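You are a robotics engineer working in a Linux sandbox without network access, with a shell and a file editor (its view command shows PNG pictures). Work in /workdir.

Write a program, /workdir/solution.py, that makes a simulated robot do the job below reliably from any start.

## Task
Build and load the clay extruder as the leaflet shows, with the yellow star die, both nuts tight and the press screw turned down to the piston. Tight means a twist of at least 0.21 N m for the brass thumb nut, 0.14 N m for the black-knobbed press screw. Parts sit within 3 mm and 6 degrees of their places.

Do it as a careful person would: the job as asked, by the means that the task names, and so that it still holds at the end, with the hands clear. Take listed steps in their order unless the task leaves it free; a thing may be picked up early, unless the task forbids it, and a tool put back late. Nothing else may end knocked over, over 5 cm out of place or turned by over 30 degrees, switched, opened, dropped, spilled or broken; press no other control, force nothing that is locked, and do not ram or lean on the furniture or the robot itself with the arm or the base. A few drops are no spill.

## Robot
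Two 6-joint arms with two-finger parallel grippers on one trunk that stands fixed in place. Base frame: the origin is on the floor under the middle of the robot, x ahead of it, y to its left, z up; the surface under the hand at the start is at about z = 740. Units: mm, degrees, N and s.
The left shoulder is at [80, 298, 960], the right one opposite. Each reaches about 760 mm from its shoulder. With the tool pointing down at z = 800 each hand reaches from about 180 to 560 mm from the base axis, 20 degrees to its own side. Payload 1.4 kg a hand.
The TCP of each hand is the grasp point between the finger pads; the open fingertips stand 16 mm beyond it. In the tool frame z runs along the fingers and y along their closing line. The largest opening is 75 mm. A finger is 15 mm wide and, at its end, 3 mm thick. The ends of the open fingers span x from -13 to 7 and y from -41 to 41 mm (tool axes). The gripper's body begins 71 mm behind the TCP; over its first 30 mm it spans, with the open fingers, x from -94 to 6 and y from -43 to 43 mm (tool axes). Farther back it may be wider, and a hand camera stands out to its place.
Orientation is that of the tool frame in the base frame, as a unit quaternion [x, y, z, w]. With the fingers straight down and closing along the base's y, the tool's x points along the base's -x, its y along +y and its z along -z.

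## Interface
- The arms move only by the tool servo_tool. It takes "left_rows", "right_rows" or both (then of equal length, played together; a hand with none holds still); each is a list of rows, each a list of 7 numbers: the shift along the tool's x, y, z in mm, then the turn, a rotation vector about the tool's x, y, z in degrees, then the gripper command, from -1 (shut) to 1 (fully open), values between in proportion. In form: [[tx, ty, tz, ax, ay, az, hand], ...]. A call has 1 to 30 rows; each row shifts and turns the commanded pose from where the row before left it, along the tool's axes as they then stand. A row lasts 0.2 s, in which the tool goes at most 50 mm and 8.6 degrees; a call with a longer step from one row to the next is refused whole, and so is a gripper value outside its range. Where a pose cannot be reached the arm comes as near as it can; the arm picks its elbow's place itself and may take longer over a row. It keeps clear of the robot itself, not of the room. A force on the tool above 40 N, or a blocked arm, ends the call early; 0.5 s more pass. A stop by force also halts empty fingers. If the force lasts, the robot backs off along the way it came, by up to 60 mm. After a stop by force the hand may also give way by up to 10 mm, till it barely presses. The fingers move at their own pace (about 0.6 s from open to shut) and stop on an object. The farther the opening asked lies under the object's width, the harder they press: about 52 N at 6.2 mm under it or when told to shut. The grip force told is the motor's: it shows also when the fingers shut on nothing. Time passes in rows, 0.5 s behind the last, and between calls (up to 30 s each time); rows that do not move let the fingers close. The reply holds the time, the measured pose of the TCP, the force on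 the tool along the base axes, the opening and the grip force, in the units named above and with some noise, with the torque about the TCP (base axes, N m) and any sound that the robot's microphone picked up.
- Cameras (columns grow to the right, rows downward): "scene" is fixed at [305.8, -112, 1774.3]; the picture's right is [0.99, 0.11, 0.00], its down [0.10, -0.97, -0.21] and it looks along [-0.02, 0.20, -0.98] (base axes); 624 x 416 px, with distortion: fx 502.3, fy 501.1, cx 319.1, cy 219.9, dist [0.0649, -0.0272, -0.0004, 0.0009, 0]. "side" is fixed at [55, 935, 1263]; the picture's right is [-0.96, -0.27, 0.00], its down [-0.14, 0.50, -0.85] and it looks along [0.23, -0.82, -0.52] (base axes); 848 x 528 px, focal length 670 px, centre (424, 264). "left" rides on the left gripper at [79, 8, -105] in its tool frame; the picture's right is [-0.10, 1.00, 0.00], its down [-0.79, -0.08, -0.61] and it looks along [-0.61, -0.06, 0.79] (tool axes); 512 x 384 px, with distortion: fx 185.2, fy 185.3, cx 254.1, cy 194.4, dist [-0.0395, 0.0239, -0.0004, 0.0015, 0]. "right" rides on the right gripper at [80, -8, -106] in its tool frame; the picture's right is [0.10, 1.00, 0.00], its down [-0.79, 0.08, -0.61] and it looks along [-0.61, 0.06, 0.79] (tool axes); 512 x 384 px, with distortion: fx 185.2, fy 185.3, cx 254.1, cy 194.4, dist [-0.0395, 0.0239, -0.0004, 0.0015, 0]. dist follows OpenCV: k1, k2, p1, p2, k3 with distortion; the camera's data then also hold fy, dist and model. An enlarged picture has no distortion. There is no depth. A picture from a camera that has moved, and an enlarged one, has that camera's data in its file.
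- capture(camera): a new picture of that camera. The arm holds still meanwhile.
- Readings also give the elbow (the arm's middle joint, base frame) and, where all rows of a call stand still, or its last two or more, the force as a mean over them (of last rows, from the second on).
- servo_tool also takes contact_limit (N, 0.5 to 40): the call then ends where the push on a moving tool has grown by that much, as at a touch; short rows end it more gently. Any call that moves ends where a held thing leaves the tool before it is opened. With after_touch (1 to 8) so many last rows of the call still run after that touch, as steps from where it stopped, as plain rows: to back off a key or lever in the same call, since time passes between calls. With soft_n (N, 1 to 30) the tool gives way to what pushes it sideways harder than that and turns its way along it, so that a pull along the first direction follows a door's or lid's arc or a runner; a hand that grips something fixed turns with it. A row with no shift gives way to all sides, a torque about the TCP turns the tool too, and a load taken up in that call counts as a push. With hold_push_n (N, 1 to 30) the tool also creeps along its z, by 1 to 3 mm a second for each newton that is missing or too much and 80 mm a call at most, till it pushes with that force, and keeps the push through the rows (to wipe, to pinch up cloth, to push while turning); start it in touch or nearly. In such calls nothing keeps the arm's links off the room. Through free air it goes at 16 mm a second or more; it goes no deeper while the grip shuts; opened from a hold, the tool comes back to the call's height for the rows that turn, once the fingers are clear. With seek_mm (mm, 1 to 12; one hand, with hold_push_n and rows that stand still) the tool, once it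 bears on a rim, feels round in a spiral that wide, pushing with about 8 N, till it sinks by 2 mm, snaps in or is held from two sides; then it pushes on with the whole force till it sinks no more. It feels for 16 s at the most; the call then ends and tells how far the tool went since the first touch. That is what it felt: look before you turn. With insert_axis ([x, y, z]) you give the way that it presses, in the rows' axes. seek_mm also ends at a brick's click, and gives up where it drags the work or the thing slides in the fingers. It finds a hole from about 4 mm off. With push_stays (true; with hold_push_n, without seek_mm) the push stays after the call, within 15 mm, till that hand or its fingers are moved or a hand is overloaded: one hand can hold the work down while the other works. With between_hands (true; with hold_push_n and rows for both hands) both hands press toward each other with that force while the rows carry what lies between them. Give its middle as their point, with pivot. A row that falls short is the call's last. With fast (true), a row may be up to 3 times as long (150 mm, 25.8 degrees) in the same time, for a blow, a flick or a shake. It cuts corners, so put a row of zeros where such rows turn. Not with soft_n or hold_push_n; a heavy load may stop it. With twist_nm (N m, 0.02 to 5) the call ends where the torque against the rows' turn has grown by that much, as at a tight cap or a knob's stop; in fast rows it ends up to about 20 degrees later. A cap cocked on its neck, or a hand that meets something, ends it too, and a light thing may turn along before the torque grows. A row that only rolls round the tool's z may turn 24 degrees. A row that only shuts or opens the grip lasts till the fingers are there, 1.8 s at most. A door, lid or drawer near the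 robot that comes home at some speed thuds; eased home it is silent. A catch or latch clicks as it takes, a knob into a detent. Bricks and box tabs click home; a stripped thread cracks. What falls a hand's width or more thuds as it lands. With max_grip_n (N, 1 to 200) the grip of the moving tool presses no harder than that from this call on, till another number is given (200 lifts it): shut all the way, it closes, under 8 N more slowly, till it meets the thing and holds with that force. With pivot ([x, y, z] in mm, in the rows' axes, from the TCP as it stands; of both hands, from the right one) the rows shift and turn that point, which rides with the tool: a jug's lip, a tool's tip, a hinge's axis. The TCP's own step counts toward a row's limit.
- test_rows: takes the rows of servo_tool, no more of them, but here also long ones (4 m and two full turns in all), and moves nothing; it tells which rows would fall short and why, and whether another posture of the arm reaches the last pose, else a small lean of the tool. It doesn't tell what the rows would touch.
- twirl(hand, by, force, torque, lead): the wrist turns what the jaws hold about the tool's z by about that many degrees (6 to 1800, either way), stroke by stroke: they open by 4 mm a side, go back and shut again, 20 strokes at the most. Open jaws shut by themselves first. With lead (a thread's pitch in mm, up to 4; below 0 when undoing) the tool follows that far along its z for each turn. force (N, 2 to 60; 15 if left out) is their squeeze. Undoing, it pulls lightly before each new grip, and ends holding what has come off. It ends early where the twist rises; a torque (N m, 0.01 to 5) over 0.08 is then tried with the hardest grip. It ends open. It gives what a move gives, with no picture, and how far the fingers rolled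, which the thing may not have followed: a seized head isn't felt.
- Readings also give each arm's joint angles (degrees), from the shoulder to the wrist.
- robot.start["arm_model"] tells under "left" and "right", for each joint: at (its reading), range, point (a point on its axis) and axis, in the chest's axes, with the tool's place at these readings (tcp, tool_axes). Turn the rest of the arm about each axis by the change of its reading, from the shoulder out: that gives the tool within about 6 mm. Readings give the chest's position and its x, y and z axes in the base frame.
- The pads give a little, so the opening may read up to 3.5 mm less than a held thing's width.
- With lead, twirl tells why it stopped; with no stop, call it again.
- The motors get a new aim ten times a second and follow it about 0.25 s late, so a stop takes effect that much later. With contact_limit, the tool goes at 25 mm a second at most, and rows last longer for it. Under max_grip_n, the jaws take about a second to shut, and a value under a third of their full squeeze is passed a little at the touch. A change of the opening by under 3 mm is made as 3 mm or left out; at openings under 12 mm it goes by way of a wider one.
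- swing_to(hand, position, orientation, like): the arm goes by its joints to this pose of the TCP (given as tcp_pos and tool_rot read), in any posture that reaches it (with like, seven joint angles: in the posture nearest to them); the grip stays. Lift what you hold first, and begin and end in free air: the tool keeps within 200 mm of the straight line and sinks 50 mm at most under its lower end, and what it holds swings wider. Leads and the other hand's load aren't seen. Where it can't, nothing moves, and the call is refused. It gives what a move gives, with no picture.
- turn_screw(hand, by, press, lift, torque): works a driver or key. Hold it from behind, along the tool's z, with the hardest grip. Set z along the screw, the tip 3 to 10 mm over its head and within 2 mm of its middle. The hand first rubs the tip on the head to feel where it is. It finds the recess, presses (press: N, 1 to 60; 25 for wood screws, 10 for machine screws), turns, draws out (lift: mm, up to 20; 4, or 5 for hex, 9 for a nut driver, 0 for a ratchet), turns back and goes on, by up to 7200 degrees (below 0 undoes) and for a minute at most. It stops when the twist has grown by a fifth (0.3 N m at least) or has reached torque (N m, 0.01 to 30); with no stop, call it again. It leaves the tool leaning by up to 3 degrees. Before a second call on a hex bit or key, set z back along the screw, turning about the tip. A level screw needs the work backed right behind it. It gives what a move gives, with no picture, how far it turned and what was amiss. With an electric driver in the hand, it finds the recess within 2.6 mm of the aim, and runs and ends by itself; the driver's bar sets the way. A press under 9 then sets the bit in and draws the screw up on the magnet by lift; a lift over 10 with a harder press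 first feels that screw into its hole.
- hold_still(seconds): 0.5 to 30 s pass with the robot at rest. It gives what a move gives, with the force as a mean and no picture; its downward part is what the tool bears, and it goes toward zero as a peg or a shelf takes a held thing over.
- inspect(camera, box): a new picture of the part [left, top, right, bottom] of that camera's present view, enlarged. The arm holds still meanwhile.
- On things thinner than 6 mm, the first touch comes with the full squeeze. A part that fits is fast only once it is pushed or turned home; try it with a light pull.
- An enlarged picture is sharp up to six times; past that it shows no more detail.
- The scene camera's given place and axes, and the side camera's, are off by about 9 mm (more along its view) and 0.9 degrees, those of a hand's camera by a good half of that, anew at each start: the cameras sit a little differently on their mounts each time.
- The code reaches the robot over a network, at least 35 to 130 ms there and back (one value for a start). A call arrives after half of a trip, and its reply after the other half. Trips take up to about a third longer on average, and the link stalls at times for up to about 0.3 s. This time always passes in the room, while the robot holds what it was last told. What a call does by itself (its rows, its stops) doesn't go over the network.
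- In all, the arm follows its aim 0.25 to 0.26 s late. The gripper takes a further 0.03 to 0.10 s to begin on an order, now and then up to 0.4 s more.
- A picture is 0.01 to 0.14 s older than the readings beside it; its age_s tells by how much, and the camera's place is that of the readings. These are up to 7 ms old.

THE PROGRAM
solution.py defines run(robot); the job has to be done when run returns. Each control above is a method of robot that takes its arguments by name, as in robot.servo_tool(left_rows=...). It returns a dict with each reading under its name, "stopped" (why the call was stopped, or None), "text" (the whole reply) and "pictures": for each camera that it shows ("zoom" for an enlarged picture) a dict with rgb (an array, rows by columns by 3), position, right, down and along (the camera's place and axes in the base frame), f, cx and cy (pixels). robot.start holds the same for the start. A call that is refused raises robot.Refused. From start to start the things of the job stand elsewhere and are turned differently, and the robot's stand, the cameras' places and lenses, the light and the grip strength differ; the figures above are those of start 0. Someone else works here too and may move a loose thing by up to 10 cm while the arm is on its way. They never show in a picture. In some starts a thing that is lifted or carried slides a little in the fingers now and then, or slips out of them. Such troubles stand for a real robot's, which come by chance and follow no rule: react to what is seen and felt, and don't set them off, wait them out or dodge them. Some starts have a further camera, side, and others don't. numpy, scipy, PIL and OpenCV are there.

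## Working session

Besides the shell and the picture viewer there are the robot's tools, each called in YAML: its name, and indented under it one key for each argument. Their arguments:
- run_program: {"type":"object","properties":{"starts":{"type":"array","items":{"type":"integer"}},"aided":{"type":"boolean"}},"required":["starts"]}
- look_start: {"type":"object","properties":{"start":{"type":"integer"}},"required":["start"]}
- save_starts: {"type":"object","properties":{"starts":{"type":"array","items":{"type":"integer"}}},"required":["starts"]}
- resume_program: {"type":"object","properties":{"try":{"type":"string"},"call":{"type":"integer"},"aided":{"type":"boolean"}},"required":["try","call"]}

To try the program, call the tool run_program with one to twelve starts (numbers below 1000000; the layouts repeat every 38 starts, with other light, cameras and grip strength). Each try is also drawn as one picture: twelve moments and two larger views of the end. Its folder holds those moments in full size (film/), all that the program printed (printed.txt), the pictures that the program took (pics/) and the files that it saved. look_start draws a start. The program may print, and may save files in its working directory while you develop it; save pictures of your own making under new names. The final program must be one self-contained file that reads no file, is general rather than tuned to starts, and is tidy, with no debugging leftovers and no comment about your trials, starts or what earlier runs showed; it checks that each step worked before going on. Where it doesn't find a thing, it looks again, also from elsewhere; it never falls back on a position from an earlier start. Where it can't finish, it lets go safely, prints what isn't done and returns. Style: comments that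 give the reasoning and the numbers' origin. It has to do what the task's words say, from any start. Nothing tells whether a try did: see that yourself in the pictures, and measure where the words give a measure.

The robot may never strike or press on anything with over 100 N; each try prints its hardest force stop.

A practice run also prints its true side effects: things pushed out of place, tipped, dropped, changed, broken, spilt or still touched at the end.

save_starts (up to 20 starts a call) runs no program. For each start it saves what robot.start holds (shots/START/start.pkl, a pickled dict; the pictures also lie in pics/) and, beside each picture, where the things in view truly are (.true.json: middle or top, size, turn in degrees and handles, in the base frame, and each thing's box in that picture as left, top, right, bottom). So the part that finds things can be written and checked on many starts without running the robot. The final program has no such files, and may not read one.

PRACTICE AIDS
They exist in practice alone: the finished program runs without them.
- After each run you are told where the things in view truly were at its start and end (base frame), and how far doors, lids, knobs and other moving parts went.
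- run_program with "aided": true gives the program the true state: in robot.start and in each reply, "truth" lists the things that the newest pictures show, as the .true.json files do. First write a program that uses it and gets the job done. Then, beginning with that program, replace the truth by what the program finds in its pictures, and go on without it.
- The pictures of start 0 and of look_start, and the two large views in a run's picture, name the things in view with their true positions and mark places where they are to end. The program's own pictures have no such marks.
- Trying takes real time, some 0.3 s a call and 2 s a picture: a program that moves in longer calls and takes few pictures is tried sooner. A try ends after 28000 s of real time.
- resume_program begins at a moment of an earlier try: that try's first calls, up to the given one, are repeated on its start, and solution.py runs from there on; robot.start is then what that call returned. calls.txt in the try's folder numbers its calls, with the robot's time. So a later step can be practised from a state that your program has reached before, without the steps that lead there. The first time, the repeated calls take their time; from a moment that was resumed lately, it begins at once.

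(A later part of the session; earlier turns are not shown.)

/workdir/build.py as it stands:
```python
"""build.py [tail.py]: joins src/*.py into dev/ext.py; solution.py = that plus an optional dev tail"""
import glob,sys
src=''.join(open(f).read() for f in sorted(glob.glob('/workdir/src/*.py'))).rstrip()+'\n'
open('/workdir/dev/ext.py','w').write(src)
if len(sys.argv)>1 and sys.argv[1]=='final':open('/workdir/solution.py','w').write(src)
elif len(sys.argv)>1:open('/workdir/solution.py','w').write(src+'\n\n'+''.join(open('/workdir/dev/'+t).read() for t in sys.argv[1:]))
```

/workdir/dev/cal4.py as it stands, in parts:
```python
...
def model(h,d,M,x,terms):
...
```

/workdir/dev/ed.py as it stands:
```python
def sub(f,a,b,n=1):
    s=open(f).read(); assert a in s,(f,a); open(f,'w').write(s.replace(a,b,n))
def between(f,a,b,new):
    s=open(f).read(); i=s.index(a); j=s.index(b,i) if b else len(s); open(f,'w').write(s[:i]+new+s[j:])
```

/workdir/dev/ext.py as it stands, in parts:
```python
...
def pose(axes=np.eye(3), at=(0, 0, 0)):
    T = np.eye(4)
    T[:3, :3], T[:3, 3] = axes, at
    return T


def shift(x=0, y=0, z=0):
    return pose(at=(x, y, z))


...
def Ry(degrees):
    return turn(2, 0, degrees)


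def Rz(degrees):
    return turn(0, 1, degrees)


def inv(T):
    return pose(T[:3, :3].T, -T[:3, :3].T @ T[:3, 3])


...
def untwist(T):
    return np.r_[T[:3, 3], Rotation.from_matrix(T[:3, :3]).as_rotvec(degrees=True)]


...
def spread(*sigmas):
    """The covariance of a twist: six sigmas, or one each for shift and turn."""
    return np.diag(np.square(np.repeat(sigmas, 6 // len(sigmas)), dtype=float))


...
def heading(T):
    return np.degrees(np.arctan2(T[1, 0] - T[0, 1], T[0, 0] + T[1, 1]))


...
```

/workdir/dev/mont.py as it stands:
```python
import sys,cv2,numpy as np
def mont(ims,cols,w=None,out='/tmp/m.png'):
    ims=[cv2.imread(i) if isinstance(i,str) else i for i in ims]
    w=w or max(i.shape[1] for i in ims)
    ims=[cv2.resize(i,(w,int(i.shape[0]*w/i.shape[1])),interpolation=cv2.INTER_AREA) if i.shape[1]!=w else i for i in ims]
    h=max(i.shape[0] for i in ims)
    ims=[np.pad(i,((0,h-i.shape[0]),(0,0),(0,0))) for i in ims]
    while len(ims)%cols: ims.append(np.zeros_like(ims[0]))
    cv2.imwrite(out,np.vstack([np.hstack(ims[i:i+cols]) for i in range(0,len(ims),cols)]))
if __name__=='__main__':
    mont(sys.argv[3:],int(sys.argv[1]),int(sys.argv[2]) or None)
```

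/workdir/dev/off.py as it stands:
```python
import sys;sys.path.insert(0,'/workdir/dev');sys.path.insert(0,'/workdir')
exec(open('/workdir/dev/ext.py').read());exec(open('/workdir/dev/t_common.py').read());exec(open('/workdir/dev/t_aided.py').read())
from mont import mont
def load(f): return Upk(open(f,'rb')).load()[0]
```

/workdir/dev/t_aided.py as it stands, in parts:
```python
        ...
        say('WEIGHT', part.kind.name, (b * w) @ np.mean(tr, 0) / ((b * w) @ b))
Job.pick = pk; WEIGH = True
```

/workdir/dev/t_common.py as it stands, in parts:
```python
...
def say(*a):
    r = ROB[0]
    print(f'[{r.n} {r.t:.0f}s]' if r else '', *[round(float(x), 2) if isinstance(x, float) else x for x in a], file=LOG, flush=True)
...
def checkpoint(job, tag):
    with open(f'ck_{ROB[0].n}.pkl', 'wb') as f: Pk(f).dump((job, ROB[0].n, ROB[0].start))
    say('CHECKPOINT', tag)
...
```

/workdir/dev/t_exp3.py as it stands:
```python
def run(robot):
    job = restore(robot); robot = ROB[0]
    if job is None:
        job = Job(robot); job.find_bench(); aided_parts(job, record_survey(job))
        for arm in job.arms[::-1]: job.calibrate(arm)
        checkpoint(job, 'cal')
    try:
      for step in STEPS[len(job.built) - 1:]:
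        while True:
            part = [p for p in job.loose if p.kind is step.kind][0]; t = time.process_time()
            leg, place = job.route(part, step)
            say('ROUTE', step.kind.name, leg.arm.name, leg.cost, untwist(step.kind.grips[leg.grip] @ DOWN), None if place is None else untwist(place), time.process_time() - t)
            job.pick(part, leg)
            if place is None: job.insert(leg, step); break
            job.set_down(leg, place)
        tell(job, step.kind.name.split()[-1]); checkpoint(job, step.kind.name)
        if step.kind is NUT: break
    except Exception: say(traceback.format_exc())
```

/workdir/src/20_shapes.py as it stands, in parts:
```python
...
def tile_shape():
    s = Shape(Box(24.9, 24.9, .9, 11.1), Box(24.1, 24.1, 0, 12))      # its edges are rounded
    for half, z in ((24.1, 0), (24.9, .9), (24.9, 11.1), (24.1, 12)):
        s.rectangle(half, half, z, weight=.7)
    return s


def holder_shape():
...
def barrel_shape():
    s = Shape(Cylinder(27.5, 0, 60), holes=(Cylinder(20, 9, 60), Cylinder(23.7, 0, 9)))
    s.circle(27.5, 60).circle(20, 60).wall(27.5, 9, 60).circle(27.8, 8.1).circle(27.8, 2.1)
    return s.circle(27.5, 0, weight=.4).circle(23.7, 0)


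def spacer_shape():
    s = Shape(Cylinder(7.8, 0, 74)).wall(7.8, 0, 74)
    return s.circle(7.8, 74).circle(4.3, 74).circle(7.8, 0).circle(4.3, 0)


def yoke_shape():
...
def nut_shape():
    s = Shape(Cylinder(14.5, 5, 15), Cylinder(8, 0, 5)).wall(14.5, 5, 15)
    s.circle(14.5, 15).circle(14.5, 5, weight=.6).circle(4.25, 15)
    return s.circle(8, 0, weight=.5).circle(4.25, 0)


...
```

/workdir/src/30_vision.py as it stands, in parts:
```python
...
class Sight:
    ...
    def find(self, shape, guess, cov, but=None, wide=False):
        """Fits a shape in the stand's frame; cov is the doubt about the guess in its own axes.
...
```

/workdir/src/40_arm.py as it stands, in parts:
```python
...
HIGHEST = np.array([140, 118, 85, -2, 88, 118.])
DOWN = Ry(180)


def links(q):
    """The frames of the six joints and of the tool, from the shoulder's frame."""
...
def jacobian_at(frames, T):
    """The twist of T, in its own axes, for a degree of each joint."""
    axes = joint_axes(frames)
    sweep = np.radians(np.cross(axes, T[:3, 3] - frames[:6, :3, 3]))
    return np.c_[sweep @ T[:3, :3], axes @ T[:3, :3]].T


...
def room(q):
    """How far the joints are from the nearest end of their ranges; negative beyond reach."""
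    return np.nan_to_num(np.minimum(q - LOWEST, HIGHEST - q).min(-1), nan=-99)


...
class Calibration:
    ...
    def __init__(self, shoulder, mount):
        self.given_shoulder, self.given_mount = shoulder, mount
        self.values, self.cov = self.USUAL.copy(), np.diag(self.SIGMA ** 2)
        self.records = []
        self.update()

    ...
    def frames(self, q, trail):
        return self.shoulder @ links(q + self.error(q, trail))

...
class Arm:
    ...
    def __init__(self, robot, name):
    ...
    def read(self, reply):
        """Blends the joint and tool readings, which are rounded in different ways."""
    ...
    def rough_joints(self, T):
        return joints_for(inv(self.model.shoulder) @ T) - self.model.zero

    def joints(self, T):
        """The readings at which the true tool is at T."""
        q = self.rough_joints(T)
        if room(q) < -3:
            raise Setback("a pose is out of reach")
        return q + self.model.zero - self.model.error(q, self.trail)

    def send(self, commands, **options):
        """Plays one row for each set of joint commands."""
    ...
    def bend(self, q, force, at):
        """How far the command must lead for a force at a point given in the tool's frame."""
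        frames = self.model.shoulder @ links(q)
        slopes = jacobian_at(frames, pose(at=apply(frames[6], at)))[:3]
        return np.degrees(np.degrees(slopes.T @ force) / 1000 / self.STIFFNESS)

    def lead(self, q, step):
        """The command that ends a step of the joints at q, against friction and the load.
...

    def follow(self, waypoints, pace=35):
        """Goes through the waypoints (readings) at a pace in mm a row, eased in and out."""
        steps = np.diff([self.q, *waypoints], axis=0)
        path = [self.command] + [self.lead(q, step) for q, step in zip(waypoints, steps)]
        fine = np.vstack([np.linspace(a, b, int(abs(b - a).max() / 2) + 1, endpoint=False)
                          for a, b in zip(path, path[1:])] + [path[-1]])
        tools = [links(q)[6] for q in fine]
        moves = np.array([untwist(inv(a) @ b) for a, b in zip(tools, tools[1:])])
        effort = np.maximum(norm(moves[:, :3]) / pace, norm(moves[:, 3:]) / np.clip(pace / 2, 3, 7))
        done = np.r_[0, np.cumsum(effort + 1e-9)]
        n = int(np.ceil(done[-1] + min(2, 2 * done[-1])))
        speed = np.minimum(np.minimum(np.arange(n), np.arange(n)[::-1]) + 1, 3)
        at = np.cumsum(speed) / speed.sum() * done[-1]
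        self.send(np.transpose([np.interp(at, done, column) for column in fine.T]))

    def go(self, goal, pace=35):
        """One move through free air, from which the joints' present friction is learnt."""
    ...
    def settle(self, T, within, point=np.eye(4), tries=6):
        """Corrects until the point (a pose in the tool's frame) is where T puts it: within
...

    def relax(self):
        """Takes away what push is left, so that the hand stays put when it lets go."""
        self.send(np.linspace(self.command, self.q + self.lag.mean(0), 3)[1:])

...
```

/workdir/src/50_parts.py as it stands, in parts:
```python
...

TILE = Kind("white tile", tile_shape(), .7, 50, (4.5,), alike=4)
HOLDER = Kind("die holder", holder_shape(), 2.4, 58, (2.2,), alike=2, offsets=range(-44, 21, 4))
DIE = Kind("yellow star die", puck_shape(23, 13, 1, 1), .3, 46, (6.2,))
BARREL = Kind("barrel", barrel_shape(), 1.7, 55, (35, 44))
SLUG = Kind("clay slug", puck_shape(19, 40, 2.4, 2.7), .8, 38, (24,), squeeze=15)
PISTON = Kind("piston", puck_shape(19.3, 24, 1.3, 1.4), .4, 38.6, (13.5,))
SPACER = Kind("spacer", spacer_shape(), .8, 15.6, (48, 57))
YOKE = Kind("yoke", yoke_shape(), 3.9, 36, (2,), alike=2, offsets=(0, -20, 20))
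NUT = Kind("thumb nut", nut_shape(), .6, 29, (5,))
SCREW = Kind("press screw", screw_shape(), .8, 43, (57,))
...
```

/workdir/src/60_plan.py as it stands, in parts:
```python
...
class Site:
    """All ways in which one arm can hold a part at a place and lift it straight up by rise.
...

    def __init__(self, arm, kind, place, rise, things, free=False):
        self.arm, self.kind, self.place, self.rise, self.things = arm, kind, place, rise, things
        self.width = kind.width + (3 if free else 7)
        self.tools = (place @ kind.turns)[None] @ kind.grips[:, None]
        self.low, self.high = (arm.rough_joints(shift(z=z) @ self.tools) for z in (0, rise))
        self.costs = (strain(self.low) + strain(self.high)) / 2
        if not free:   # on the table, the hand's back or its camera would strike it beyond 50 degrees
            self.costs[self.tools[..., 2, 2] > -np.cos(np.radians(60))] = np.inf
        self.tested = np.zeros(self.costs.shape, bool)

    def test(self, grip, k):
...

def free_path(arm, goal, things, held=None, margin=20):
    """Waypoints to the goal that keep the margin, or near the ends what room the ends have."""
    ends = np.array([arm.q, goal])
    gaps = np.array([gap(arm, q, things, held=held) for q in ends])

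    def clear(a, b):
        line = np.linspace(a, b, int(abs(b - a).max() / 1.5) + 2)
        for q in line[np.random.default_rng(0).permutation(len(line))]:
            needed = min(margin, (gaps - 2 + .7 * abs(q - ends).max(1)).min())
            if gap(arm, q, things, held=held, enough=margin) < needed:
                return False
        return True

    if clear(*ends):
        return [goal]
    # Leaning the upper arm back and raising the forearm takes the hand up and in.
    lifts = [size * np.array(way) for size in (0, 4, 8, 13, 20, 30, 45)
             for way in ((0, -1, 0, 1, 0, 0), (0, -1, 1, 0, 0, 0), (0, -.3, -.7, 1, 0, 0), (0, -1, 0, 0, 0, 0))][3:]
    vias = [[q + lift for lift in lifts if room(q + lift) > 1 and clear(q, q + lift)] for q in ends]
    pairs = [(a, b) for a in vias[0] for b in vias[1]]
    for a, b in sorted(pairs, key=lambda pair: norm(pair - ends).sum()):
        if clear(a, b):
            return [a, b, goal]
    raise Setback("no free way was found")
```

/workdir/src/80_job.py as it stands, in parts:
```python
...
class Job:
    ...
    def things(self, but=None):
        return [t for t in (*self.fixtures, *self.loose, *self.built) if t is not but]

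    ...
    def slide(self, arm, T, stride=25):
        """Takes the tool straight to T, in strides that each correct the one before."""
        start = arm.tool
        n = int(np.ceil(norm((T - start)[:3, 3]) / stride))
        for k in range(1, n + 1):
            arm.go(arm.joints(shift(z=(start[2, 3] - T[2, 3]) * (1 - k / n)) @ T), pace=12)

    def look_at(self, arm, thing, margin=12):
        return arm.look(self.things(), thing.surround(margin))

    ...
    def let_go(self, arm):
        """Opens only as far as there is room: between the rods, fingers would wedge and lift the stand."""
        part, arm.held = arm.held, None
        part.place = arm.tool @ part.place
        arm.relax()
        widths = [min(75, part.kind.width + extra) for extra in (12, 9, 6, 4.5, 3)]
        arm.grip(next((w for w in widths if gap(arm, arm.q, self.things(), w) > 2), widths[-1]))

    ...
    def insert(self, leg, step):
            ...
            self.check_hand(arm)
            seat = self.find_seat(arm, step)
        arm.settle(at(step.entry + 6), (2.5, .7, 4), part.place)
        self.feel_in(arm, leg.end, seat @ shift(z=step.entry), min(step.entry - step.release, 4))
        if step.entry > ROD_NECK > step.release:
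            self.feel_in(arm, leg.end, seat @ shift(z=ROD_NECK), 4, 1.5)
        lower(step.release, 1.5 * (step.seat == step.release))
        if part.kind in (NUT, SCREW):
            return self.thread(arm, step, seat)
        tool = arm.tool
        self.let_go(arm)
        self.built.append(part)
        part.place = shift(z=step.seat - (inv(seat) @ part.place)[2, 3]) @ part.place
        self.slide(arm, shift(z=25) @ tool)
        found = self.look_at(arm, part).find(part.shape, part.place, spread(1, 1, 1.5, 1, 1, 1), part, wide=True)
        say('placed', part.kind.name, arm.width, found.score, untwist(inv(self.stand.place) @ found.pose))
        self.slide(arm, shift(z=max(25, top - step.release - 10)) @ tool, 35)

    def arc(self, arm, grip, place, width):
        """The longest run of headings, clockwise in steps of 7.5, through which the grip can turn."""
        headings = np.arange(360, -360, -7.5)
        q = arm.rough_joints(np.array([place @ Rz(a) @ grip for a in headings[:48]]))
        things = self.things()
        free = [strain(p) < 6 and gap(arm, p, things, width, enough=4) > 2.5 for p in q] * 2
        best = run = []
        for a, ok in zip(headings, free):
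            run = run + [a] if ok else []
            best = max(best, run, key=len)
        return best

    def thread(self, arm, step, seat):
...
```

View /tmp/m.png

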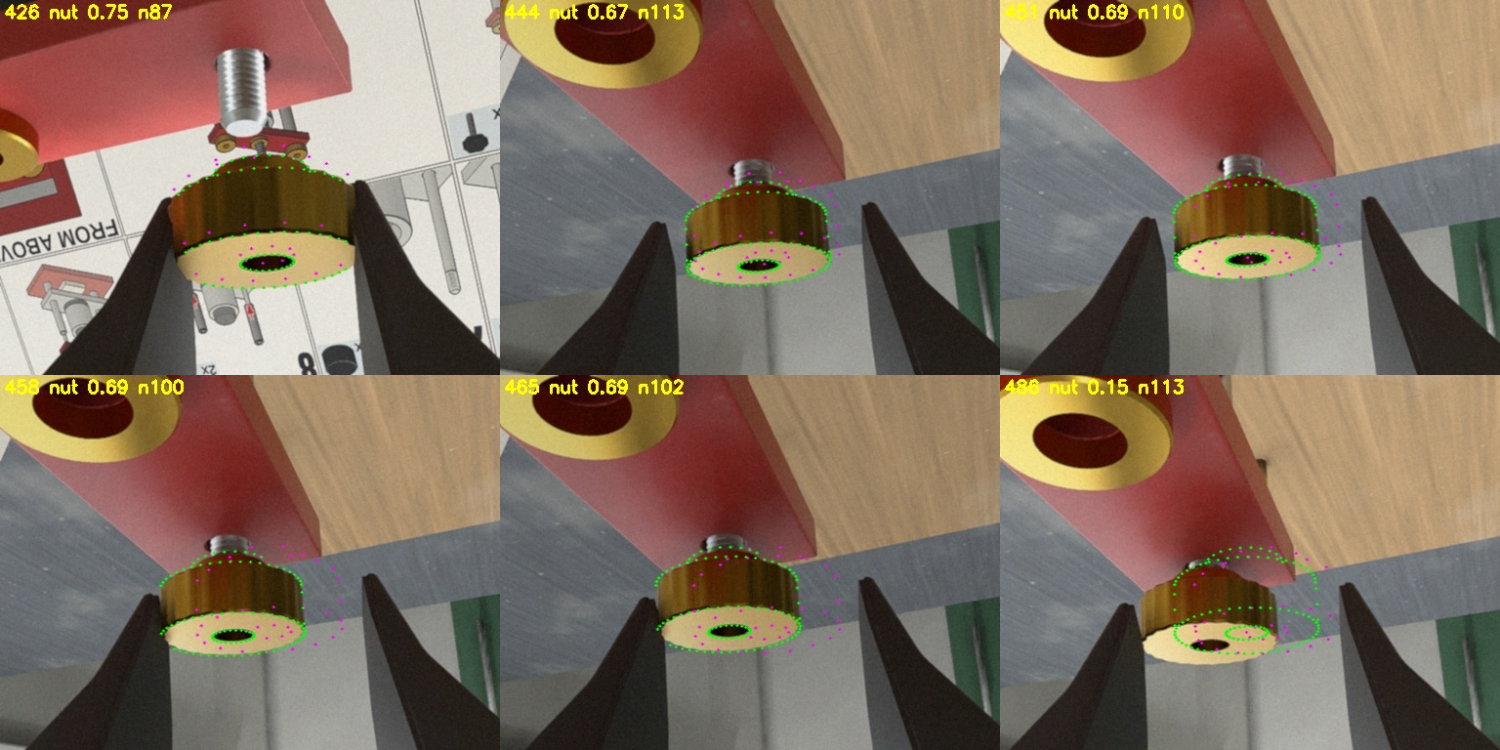

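```bash
cd /workdir; cat > /tmp/a.py <<'E'
exec(open('/workdir/dev/off.py').read())
job=load('runs/019_start2/ck_398.pkl'); arm=job.arms[0]
print(untwist(job.base), untwist(arm.model.shoulder), arm.model.zero)
seat=shift(0,57,146)
for tilt in (0,15,30,37.5,50):
  g=shift(0,0,12)@Ry(-tilt)@DOWN@shift(z=-10)
  print('tilt',tilt)
  for a in range(60,-271,-30):
    q=arm.rough_joints(seat@Rz(a)@g)
    if room(q)<0: continue
    J=jacobian_at(arm.model.shoulder@links(q),shift(0,57,156)); J[:3]=np.degrees(J[:3])/1000
    print(a,q,'sv',np.linalg.svd(J*np.r_[5,5,5,1,1,1][:,None])[1][-1].round(3),'det',np.linalg.det(J).round(4))
E
python3 /tmp/a.py
```

```text
[-465.32 -141.61 -752.      0.      0.      0.45] [-407.75  181.86  205.82    0.27   -0.26    0.5 ] [ 0.19 -0.43  0.25  3.58 -2.11 -0.59]
tilt 0
60 [-12.01  39.65 -24.88 -17.95   1.79  71.91] sv 0.275 det -0.0231
30 [-13.59  45.35 -34.58 -13.97   1.79  43.49] sv 0.235 det -0.0205
0 [-16.05  49.2  -41.39 -11.01   1.78  15.95] sv 0.202 det -0.0181
-30 [-18.83  49.46 -41.89 -10.79   1.77 -11.27] sv 0.2 det -0.0179
-60 [-21.36  45.98 -35.75 -13.46   1.77 -38.74] sv 0.229 det -0.0201
-90 [-23.08  40.4  -26.24 -17.41   1.76 -67.02] sv 0.269 det -0.0228
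-120 [-23.48  34.43 -16.52 -21.16   1.76 -96.62] sv 0.305 det -0.0244
-270 [-11.81  33.73 -15.31 -21.6    1.8  101.71] sv 0.31 det -0.0246
tilt 15
60 [-18.02  35.06 -18.67 -22.97  16.4   77.51] sv 0.294 det -0.0233
30 [-17.92  32.49 -14.38 -31.63  12.73  46.89] sv 0.31 det -0.0247
0 [-17.73  31.06 -11.92 -36.72   6.14  17.16] sv 0.32 det -0.0256
-30 [-17.51  30.97 -11.76 -37.05  -1.59 -12.07] sv 0.321 det -0.0258
-60 [-17.32  32.23 -13.93 -32.55  -8.45 -41.73] sv 0.313 det -0.0251
-90 [-17.21  34.68 -18.04 -24.22 -12.59 -72.32] sv 0.298 det -0.0239
-120 [ -17.2    37.79  -23.06  -14.36  -12.8  -103.38] sv 0.279 det -0.0225
-270 [-18.01  38.18 -23.69 -13.16  16.08 108.45] sv 0.276 det -0.022
tilt 30
60 [-24.31  33.12 -14.06 -25.97  31.55  83.25] sv 0.294 det -0.0213
30 [-22.93  23.21   1.63 -47.51  25.07  48.91] sv 0.343 det -0.0236
0 [-19.82  17.9   10.03 -59.74  11.24  17.47] sv 0.375 det -0.0251
-30 [-15.9   17.58  10.57 -60.55  -5.51 -12.13] sv 0.378 det -0.0254
-60 [-12.61  22.26   3.23 -49.82 -20.03 -43.25] sv 0.353 det -0.0244
-90 [-10.99  31.66 -11.61 -29.14 -27.67 -77.52] sv 0.306 det -0.0224
-120 [ -11.27   44.31  -32.08   -4.51  -26.33 -111.63] sv 0.238 det -0.0186
tilt 37.5
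60 [-27.37  33.2  -12.41 -26.59  39.18  86.43] sv 0.285 det -0.0196
30 [-25.6   19.73   8.76 -55.48  31.66  49.23] sv 0.345 det -0.0218
0 [-21.    12.65  19.77 -71.35  14.03  17.15] sv 0.39 det -0.0233
-30 [-14.99  12.23  20.47 -72.39  -7.63 -11.79] sv 0.396 det -0.0237
-60 [-10.09  18.47  10.88 -58.56 -26.23 -43.27] sv 0.359 det -0.0228
-90 [ -7.93  31.2   -9.06 -30.85 -35.34 -80.28] sv 0.301 det -0.0209
tilt 50
60 [-32.12  35.03 -10.86 -25.78  51.72  92.8 ] sv 0.254 det -0.0158
30 [-30.07  15.72  19.77 -69.88  43.04  48.2 ] sv 0.327 det -0.0178
0 [-23.11   6.22  34.67 -91.83  18.87  15.71] sv 0.4 det -0.0195
-30 [-13.36   5.67  35.61 -93.21 -11.29 -10.51] sv 0.409 det -0.0199
-60 [ -5.83  14.01  22.74 -74.49 -36.92 -41.6 ] sv 0.35 det -0.019
-90 [ -3.16  32.09  -5.93 -32.26 -48.11 -85.55] sv 0.274 det -0.0174
```

```bash
cd /workdir
cat > /tmp/e.py <<'E'
exec(open('dev/ed.py').read())
f='src/40_arm.py'
sub(f,'''    def follow(self, waypoints, pace=35):
        """Goes through the waypoints (readings) at a pace in mm a row, eased in and out."""
        steps = np.diff([self.q, *waypoints], axis=0)
        path = [self.command] + [self.lead(q, step) for q, step in zip(waypoints, steps)]
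''','''    def follow(self, waypoints, pace=35, push=0):
        """Goes through the waypoints (readings) at a pace in mm a row, eased in and out."""
        steps = np.diff([self.q, *waypoints], axis=0)
        path = [self.command] + [self.lead(q, step) + self.bend(q, (0, 0, -push), PADS)
                                 for q, step in zip(waypoints, steps)]
''')
sub(f,'''DOWN = Ry(180)
''','''DOWN = Ry(180)
PADS = (0, 0, 10)       # the middle of the finger pads, in the tool's frame
''')
sub(f,'''    def relax(self):''','''    def twist_on(self, point, step):
        """The clockwise torque (N m) that the hand puts on an upright axis through the point.

        The joints are springs, so their lag tells it more finely than the force reading.
        """
        slopes = jacobian_at(self.model.frames(self.q, self.trail), pose(at=point))
        slopes[:3] = np.degrees(slopes[:3]) / 1000
        lag = np.radians(self.lead(self.q, step) - self.command)
        compliance = slopes.T / self.STIFFNESS[:, None] / np.radians(.3)
        prior = np.diag(np.array([3, 3, 3, .08, .08, 2]) ** -2.)
        return np.linalg.solve(compliance.T @ compliance + prior, compliance.T @ lag / np.radians(.3))

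    def relax(self):''')
f='src/60_plan.py'
sub(f,'''    def __init__(self, arm, kind, place, rise, things, free=False):''','''    def __init__(self, arm, kind, place, rise, things, free=False, play=None):''')
sub(f,'''kind.width + (3 if free else 7)''','''kind.width + (play or (3 if free else 7))''')
sub(f,'''def free_path(''','''def best_stroke(site, grips, steps):
    """The grip and first heading with which the arm most easily turns a part by steps of 15 degrees."""
    runs = (np.arange(24)[:, None] - np.arange(steps + 1)) % 24
    while True:
        totals = site.kind.grip_costs[grips, None] + 2 * site.costs[grips][:, runs].mean(-1)
        row, first = np.unravel_index(totals.argmin(), totals.shape)
        if totals[row, first] == np.inf:
            return None
        untested = [k for k in runs[first] if not site.tested[grips[row], k]]
        if not untested:
            return totals[row, first], grips[row], 15 * first
        site.test(grips[row], untested[0])


def free_path(''')
f='src/80_job.py'
s=open(f).read()
s=s[:s.index('    def arc(self')]+'''    def thread(self, arm, step, seat, leg):
        part, kind = arm.held, step.kind
        place = arm.tool @ part.place
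        place = shift(*place[:3, 3])
        site = Site(arm, kind, place @ shift(z=-5), 0, self.things(), free=True, play=12)
        self.let_go(arm)
        self.built.append(part)
        part.place = place
        cost, grip, first = best_stroke(site, np.arange(len(kind.grips)), 8)
        say('STROKES', cost, untwist(kind.grips[grip] @ DOWN), first)
        headings = first - np.arange(17) * 7.5
        arm.opening = kind.width + 14

        def tools():
            return [shift(*part.place[:3, 3]) @ Rz(a) @ kind.grips[grip] for a in headings]

        def tell(tag, step):
            T = arm.tool @ inv(kind.grips[grip])
            w = arm.twist_on(T[:3, 3] + (0, 0, 10), step)
            say('   ', tag, T[:3, 3] - part.place[:3, 3], round(heading(T), 1), 'w', arm.width, arm.reply['grasp_force'], 'F', np.array(arm.reply['ft_force']), 'T', np.array(arm.reply['ft_torque']), 'trail', arm.trail, 'est', w)
            return w[5]

        self.slide(arm, shift(z=20) @ arm.tool)
        arm.go(arm.joints(shift(z=20) @ tools()[0]), pace=14)
        stalled = 0
        for stroke in range(40):
            sight = self.look_at(arm, part)
            found = sight.find(part.shape, part.place, spread(1.5, 1.5, 1.5, .3, .3, .1), part, wide=True)
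            yoke = next(p for p in self.built[1:] if p.kind is YOKE)
            part.place = shift(*found.pose[:3, 3])
            say('STROKE', stroke, 'seen', found.score, untwist(inv(seat) @ found.pose)[:3])
            if stalled >= 3: break
            arm.settle(tools()[0], (2, 2, 2.5), tries=2)
            arm.grip(0, max_grip_n=6)
            tell('start', np.zeros(6))
            qs = [arm.joints(T) for T in tools()]
            arm.follow(qs[1:], pace=14, push=1.5 * (stroke < 4))
            t = tell('end  ', 3 * (qs[-1] - qs[-2]))
            stalled += part.place[2, 3] < step.seat + 1.5 and t > .1
            arm.relax()
            arm.grip(kind.width + 14)
            arm.follow(qs[-2::-1], pace=14)
        checkpoint(self, 'threaded')
        arm.settle(tools()[4], (2, 2, 2.5), tries=2)
        arm.grip(0, max_grip_n=200)
        for k in range(1, 40):
            q = arm.joints(part.place @ Rz(headings[4] - 1.5 * k) @ kind.grips[grip])
            dq = q - arm.joints(part.place @ Rz(headings[4] - 1.5 * k + 10) @ kind.grips[grip])
            arm.send([arm.lead(q, dq)])
            if tell('tight', dq) > 1.3: break
        arm.relax()
        arm.grip(kind.width + 14)
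        self.slide(arm, shift(z=40) @ arm.tool)
'''
s=s.replace("return self.thread(arm, step, seat)","return self.thread(arm, step, seat, leg)")
open(f,'w').write(s)
f='src/50_parts.py'
sub(f,'tile_shape(), .7,','tile_shape(), 1,'); sub(f,'holder_shape(), 2.4,','holder_shape(), 2.3,'); sub(f,'1, 1), .3,','1, 1), .4,');sub(f,'barrel_shape(), 1.7,','barrel_shape(), 1.5,'); sub(f,'2.7), .8,','2.7), 1,'); sub(f,'spacer_shape(), .8','spacer_shape(), .9'); sub(f,'yoke_shape(), 3.9','yoke_shape(), 4'); sub(f,'nut_shape(), .6','nut_shape(), .7')
sub('dev/t_aided.py','WEIGH = True','WEIGH = False')
E
python3 /tmp/e.py; echo /workdir/runs/019_start2/ck_398.pkl > dev/resume.txt; python3 build.py t_common.py t_aided.py t_exp3.py; cat > /tmp/a.py <<'E'
exec(open('/workdir/dev/off.py').read())
job=load('runs/019_start2/ck_398.pkl'); arm=job.arms[0]
for dx,dy in ((0,0),(50,0),(50,-50),(50,-150),(-100,0)):
 for arm in job.arms:
  sh=arm.model.shoulder.copy(); arm.model.shoulder=shift(-dx,-dy)@sh
  for kind,pl in ((NUT,shift(0,57,140)),(NUT,shift(0,-57,140)),(SCREW,shift(0,0,135))):
    t=time.time(); site=Site(arm,kind,pl,0,job.things(),free=True,play=12)
    b=best_stroke(site,np.arange(len(kind.grips)),8)
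    print(483+dx,120+dy,arm.name,kind.name,b and (round(b[0],1),untwist(kind.grips[b[1]]@DOWN)[4].round(),b[2]),round(time.time()-t,2))
  arm.model.shoulder=sh
E
python3 /tmp/a.py
```

```text
483 120 left thumb nut (np.float64(1.6), np.float64(-8.0), np.int64(45)) 0.09
483 120 left thumb nut (np.float64(1.7), np.float64(-15.0), np.int64(30)) 0.05
483 120 left press screw (np.float64(0.5), np.float64(-15.0), np.int64(30)) 0.02
483 120 right thumb nut None 0.01
483 120 right thumb nut (np.float64(5.3), np.float64(-53.0), np.int64(105)) 0.03
483 120 right press screw (np.float64(6.9), np.float64(-68.0), np.int64(105)) 0.02
533 120 left thumb nut (np.float64(1.9), np.float64(-15.0), np.int64(45)) 0.06
533 120 left thumb nut (np.float64(2.7), np.float64(-30.0), np.int64(30)) 0.03
533 120 left press screw (np.float64(1.8), np.float64(-30.0), np.int64(45)) 0.02
533 120 right thumb nut None 0.0
533 120 right thumb nut (np.float64(9.7), np.float64(-82.0), np.int64(105)) 0.02
533 120 right press screw (np.float64(9.3), np.float64(-82.0), np.int64(105)) 0.02
533 70 left thumb nut (np.float64(2.3), np.float64(-23.0), np.int64(30)) 0.06
533 70 left thumb nut (np.float64(3.8), np.float64(-38.0), np.int64(30)) 0.04
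533 70 left press screw (np.float64(2.3), np.float64(-38.0), np.int64(30)) 0.02
533 70 right thumb nut None 0.01
533 70 right thumb nut (np.float64(6.0), np.float64(-53.0), np.int64(90)) 0.04
533 70 right press screw (np.float64(9.4), np.float64(-82.0), np.int64(105)) 0.02
533 -30 left thumb nut (np.float64(3.6), np.float64(-38.0), np.int64(30)) 0.03
533 -30 left thumb nut None 0.05
533 -30 left press screw (np.float64(6.7), np.float64(-68.0), np.int64(30)) 0.02
533 -30 right thumb nut None 0.01
533 -30 right thumb nut (np.float64(2.9), np.float64(-30.0), np.int64(90)) 0.04
533 -30 right press screw (np.float64(4.0), np.float64(-53.0), np.int64(90)) 0.02
383 120 left thumb nut (np.float64(1.6), np.float64(-8.0), np.int64(30)) 0.12
383 120 left thumb nut (np.float64(1.5), np.float64(-8.0), np.int64(15)) 0.09
383 120 left press screw (np.float64(0.2), np.float64(-8.0), np.int64(30)) 0.02
383 120 right thumb nut None 0.02
383 120 right thumb nut (np.float64(2.0), np.float64(-23.0), np.int64(105)) 0.05
383 120 right press screw (np.float64(4.2), np.float64(-53.0), np.int64(120)) 0.02
```

resume_program:
  try: "019_start2"
  call: 398
  aided: true

```text
start 2: the program ran to its end; ended at 596 s after 64 calls; force stops 0; side effects: ex nut1 is still touched; picture: runs/020_start2/film.png
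truly, at the start (base frame, mm): white catch tile middle [326.0, 220.0, 758.0], turned -178.0 degrees; silver die holder middle [318.0, 410.0, 758.0], turned 109.0 degrees; yellow star die middle [338.0, 45.0, 758.0], turned -90.0 degrees; aluminium barrel middle [443.0, 285.0, 782.0], turned -90.0 degrees; terracotta clay slug middle [572.0, 452.0, 772.0], turned 71.0 degrees; black piston middle [418.0, 406.0, 764.0], turned -176.0 degrees; steel spacer tube middle [538.0, 280.0, 789.0], turned -90.0 degrees; steel spacer tube middle [538.0, 350.0, 789.0], turned -90.0 degrees; red yoke middle [409.0, -56.0, 759.0], turned -77.0 degrees; brass thumb nut middle [309.0, -259.0, 759.0], turned -141.0 degrees; brass thumb nut middle [303.0, -125.0, 759.0], turned 165.0 degrees; black-knobbed press screw middle [493.0, -118.0, 767.0], turned 98.0 degrees; green strip die middle [338.0, -35.0, 758.0], turned -90.0 degrees; blue coil die middle [338.0, 125.0, 758.0], turned -90.0 degrees; extruder parts board middle [438.0, 120.0, 761.0], turned -90.0 degrees; red extruder stand middle [483.0, 120.0, 827.0], turned -90.0 degrees
truly, at the end (base frame, mm): white catch tile middle [484.0, 121.0, 767.0], turned 180.0 degrees; silver die holder middle [482.0, 121.0, 800.0], turned -90.0 degrees; yellow star die middle [481.0, 122.0, 808.0], turned -45.0 degrees; aluminium barrel middle [481.0, 123.0, 836.0], turned -165.0 degrees; terracotta clay slug middle [481.0, 123.0, 835.0], turned 45.0 degrees; black piston middle [481.0, 123.0, 867.0], turned 135.0 degrees; steel spacer tube middle [483.0, 177.0, 843.0], turned -105.0 degrees; steel spacer tube middle [483.0, 63.0, 843.0], turned -120.0 degrees; red yoke middle [484.0, 121.0, 888.0], turned -90.0 degrees; brass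 thumb nut middle [483.0, 177.0, 905.0], turned 28.0 degrees; brass thumb nut middle [303.0, -125.0, 759.0], turned 165.0 degrees; black-knobbed press screw middle [488.0, -118.0, 767.0], turned 144.0 degrees; red extruder stand middle [483.0, 120.0, 827.0], turned -90.0 degrees; extruder parts board middle [438.0, 120.0, 761.0], turned -90.0 degrees; blue coil die middle [338.0, 125.0, 758.0], turned -90.0 degrees; extruder leaflet middle [747.0, 76.0, 873.0], turned -85.0 degrees
```

```bash
cd /workdir; cut -c1-250 runs/020_start2/log.txt | tail -32
```

```text
[437 552s]   press [ 0  0 -1] 0 foot [-3.07 -0.59 -1.32] turn [ 0.25 -0.99  0.04] [-0.7  0.1  4.9]
[438 553s]   press [ 2.5  0.  -1. ] 0.6 foot [ 1.89 -1.37 -6.27] turn [-0.01 -1.2   0.33] [-5.5  1.7  0.6]
[439 554s]   lower 146.5 [  1.68  -1.53 145.57] [ 4.5 -1.3 -0.6]
[441 556s] STROKES 1.04 [-1.31  0.   21.39  0.   -7.5   0.  ] 45
[444 561s] STROKE 0 seen 0.61 [ -0.12   0.05 145.45]
[446 563s]     settled 2 [ 0.95 -1.27  2.04 -0.28 -0.45 -0.02]
[447 565s]     start [0.98 1.46 0.21] 45.1 w 29.2 7.1 F [ 2.3 -0.7  0.1] T [ 0.03 -0.01  0.02] trail [ 0.45  0.52  0.74  0.02  0.42 -0.54] est [-0.14  0.3  -1.62  0.01  0.    0.02]
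[448 570s]     end   [-0.1  -2.45 -0.65] -74.7 w 27.6 6.0 F [ 1.5 -1.3  1.6] T [ 0.   -0.1   0.09] trail [ 0.54  0.13  0.06 -1.5  -0.19  0.07] est [ 0.09 -0.51  0.93 -0.01 -0.01  0.05]
[452 576s] STROKE 1 seen 0.66 [  0.13   0.81 145.63]
[453 578s]     settled 1 [ 1.49  0.7   0.66 -0.12 -0.16  0.05]
[454 579s]     start [-0.54 -0.8  -0.51] 45.1 w 29.2 9.5 F [ 0.7 -0.6  0.5] T [-0.05 -0.01 -0.07] trail [ 0.37  0.59  0.64 -0.44 -0.44 -0.78] est [ 0.03 -0.37 -1.66 -0.01  0.01 -0.04]
[455 584s]     end   [-0.85 -2.38 -0.59] -74.6 w 29.2 9.7 F [ 3.8 -2.7  1.9] T [-0.05 -0.03  0.06] trail [ 0.43  0.3  -0.18 -1.14 -0.18  0.11] est [-0.09 -0.49  1.04  0.   -0.01  0.05]
[459 590s] STROKE 2 seen 0.64 [ -0.05   0.66 144.94]
[460 592s]     settled 1 [ 1.49  0.19  0.71 -0.15 -0.23  0.2 ]
[461 594s]     start [ 0.85  0.08 -2.2 ] 45.0 w 29.2 6.8 F [ 2.1 -0.6  0.8] T [-0.05  0.04 -0.01] trail [ 0.38 -0.1   0.98 -0.28  0.19 -0.81] est [ 0.01  0.17 -0.56  0.01 -0.01 -0.03]
[462 596s] Traceback (most recent call last):
  File "solution.py", line 1570, in run
    if place is None: job.insert(leg, step); break
                      ~~~~~~~~~~^^^^^^^^^^^
  File "solution.py", line 1384, in insert
    return self.thread(arm, step, seat, leg)
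           ~~~~~~~~~~~^^^^^^^^^^^^^^^^^^^^^^
  File "solution.py", line 1430, in thread
    arm.follow(qs[1:], pace=14, push=1.5 * (stroke < 4))
    ~~~~~~~~~~^^^^^^^^^^^^^^^^^^^^^^^^^^^^^^^^^^^^^^^^^^
  File "solution.py", line 731, in follow
    self.send(np.transpose([np.interp(at, done, column) for column in fine.T]))
    ~~~~~~~~~^^^^^^^^^^^^^^^^^^^^^^^^^^^^^^^^^^^^^^^^^^^^^^^^^^^^^^^^^^^^^^^^^^
  File "solution.py", line 699, in send
    raise Setback(f"the {self.name} arm was stopped: {reply['stopped']}")
<run_path>.Setback: the left arm was stopped: stopped in row 8 (left hand): the held thing left the tool; the commanded pose is now the measured one
```

```bash
cd /workdir; cat > /tmp/e.py <<'E'
exec(open('dev/ed.py').read())
f='src/80_job.py'
sub(f,'''            arm.follow(qs[1:], pace=14, push=1.5 * (stroke < 4))
''','''            try:
                arm.follow(qs[1:], pace=14, push=1.5 * (stroke < 4))
            except Setback as e:
                say(e); tell('stop', np.zeros(6)); qs = [q for q in qs if q[5] > arm.q[5] - 4] + [0]
                arm.grip(kind.width + 14); arm.follow(qs[-2::-1], pace=14); continue
''')
sub(f,'max_grip_n=6)','max_grip_n=8)')
E
python3 /tmp/e.py; python3 build.py t_common.py t_aided.py t_exp3.py
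```

```text
(no output)
```

resume_program:
  try: "019_start2"
  call: 398
  aided: true

```text
start 2: the program ran to its end; ended at 990 s after 261 calls; force stops 0; side effects: ex nut1 is still touched; picture: runs/021_start2/film.png
truly, at the start (base frame, mm): white catch tile middle [326.0, 220.0, 758.0], turned -178.0 degrees; silver die holder middle [318.0, 410.0, 758.0], turned 109.0 degrees; yellow star die middle [338.0, 45.0, 758.0], turned -90.0 degrees; aluminium barrel middle [443.0, 285.0, 782.0], turned -90.0 degrees; terracotta clay slug middle [572.0, 452.0, 772.0], turned 71.0 degrees; black piston middle [418.0, 406.0, 764.0], turned -176.0 degrees; steel spacer tube middle [538.0, 280.0, 789.0], turned -90.0 degrees; steel spacer tube middle [538.0, 350.0, 789.0], turned -90.0 degrees; red yoke middle [409.0, -56.0, 759.0], turned -77.0 degrees; brass thumb nut middle [309.0, -259.0, 759.0], turned -141.0 degrees; brass thumb nut middle [303.0, -125.0, 759.0], turned 165.0 degrees; black-knobbed press screw middle [493.0, -118.0, 767.0], turned 98.0 degrees; green strip die middle [338.0, -35.0, 758.0], turned -90.0 degrees; blue coil die middle [338.0, 125.0, 758.0], turned -90.0 degrees; extruder parts board middle [438.0, 120.0, 761.0], turned -90.0 degrees; red extruder stand middle [483.0, 120.0, 827.0], turned -90.0 degrees
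truly, at the end (base frame, mm): white catch tile middle [483.0, 122.0, 767.0], turned -180.0 degrees; silver die holder middle [482.0, 122.0, 800.0], turned -90.0 degrees; aluminium barrel middle [481.0, 124.0, 836.0], turned -165.0 degrees; black piston middle [480.0, 124.0, 867.0], turned 135.0 degrees; steel spacer tube middle [483.0, 179.0, 843.0], turned -105.0 degrees; steel spacer tube middle [483.0, 64.0, 843.0], turned -120.0 degrees; red yoke middle [483.0, 122.0, 888.0], turned -90.0 degrees; brass thumb nut middle [482.0, 179.0, 898.0], turned -101.0 degrees; brass thumb nut middle [303.0, -125.0, 759.0], turned 165.0 degrees; black-knobbed press screw middle [488.0, -118.0, 767.0], turned 144.0 degrees; red extruder stand middle [482.0, 122.0, 827.0], turned -90.0 degrees; extruder parts board middle [438.0, 120.0, 761.0], turned -90.0 degrees; blue coil die middle [338.0, 125.0, 758.0], turned -90.0 degrees; extruder leaflet middle [747.0, 76.0, 873.0], turned -85.0 degrees; green strip die middle [338.0, -35.0, 758.0], turned -90.0 degrees
```

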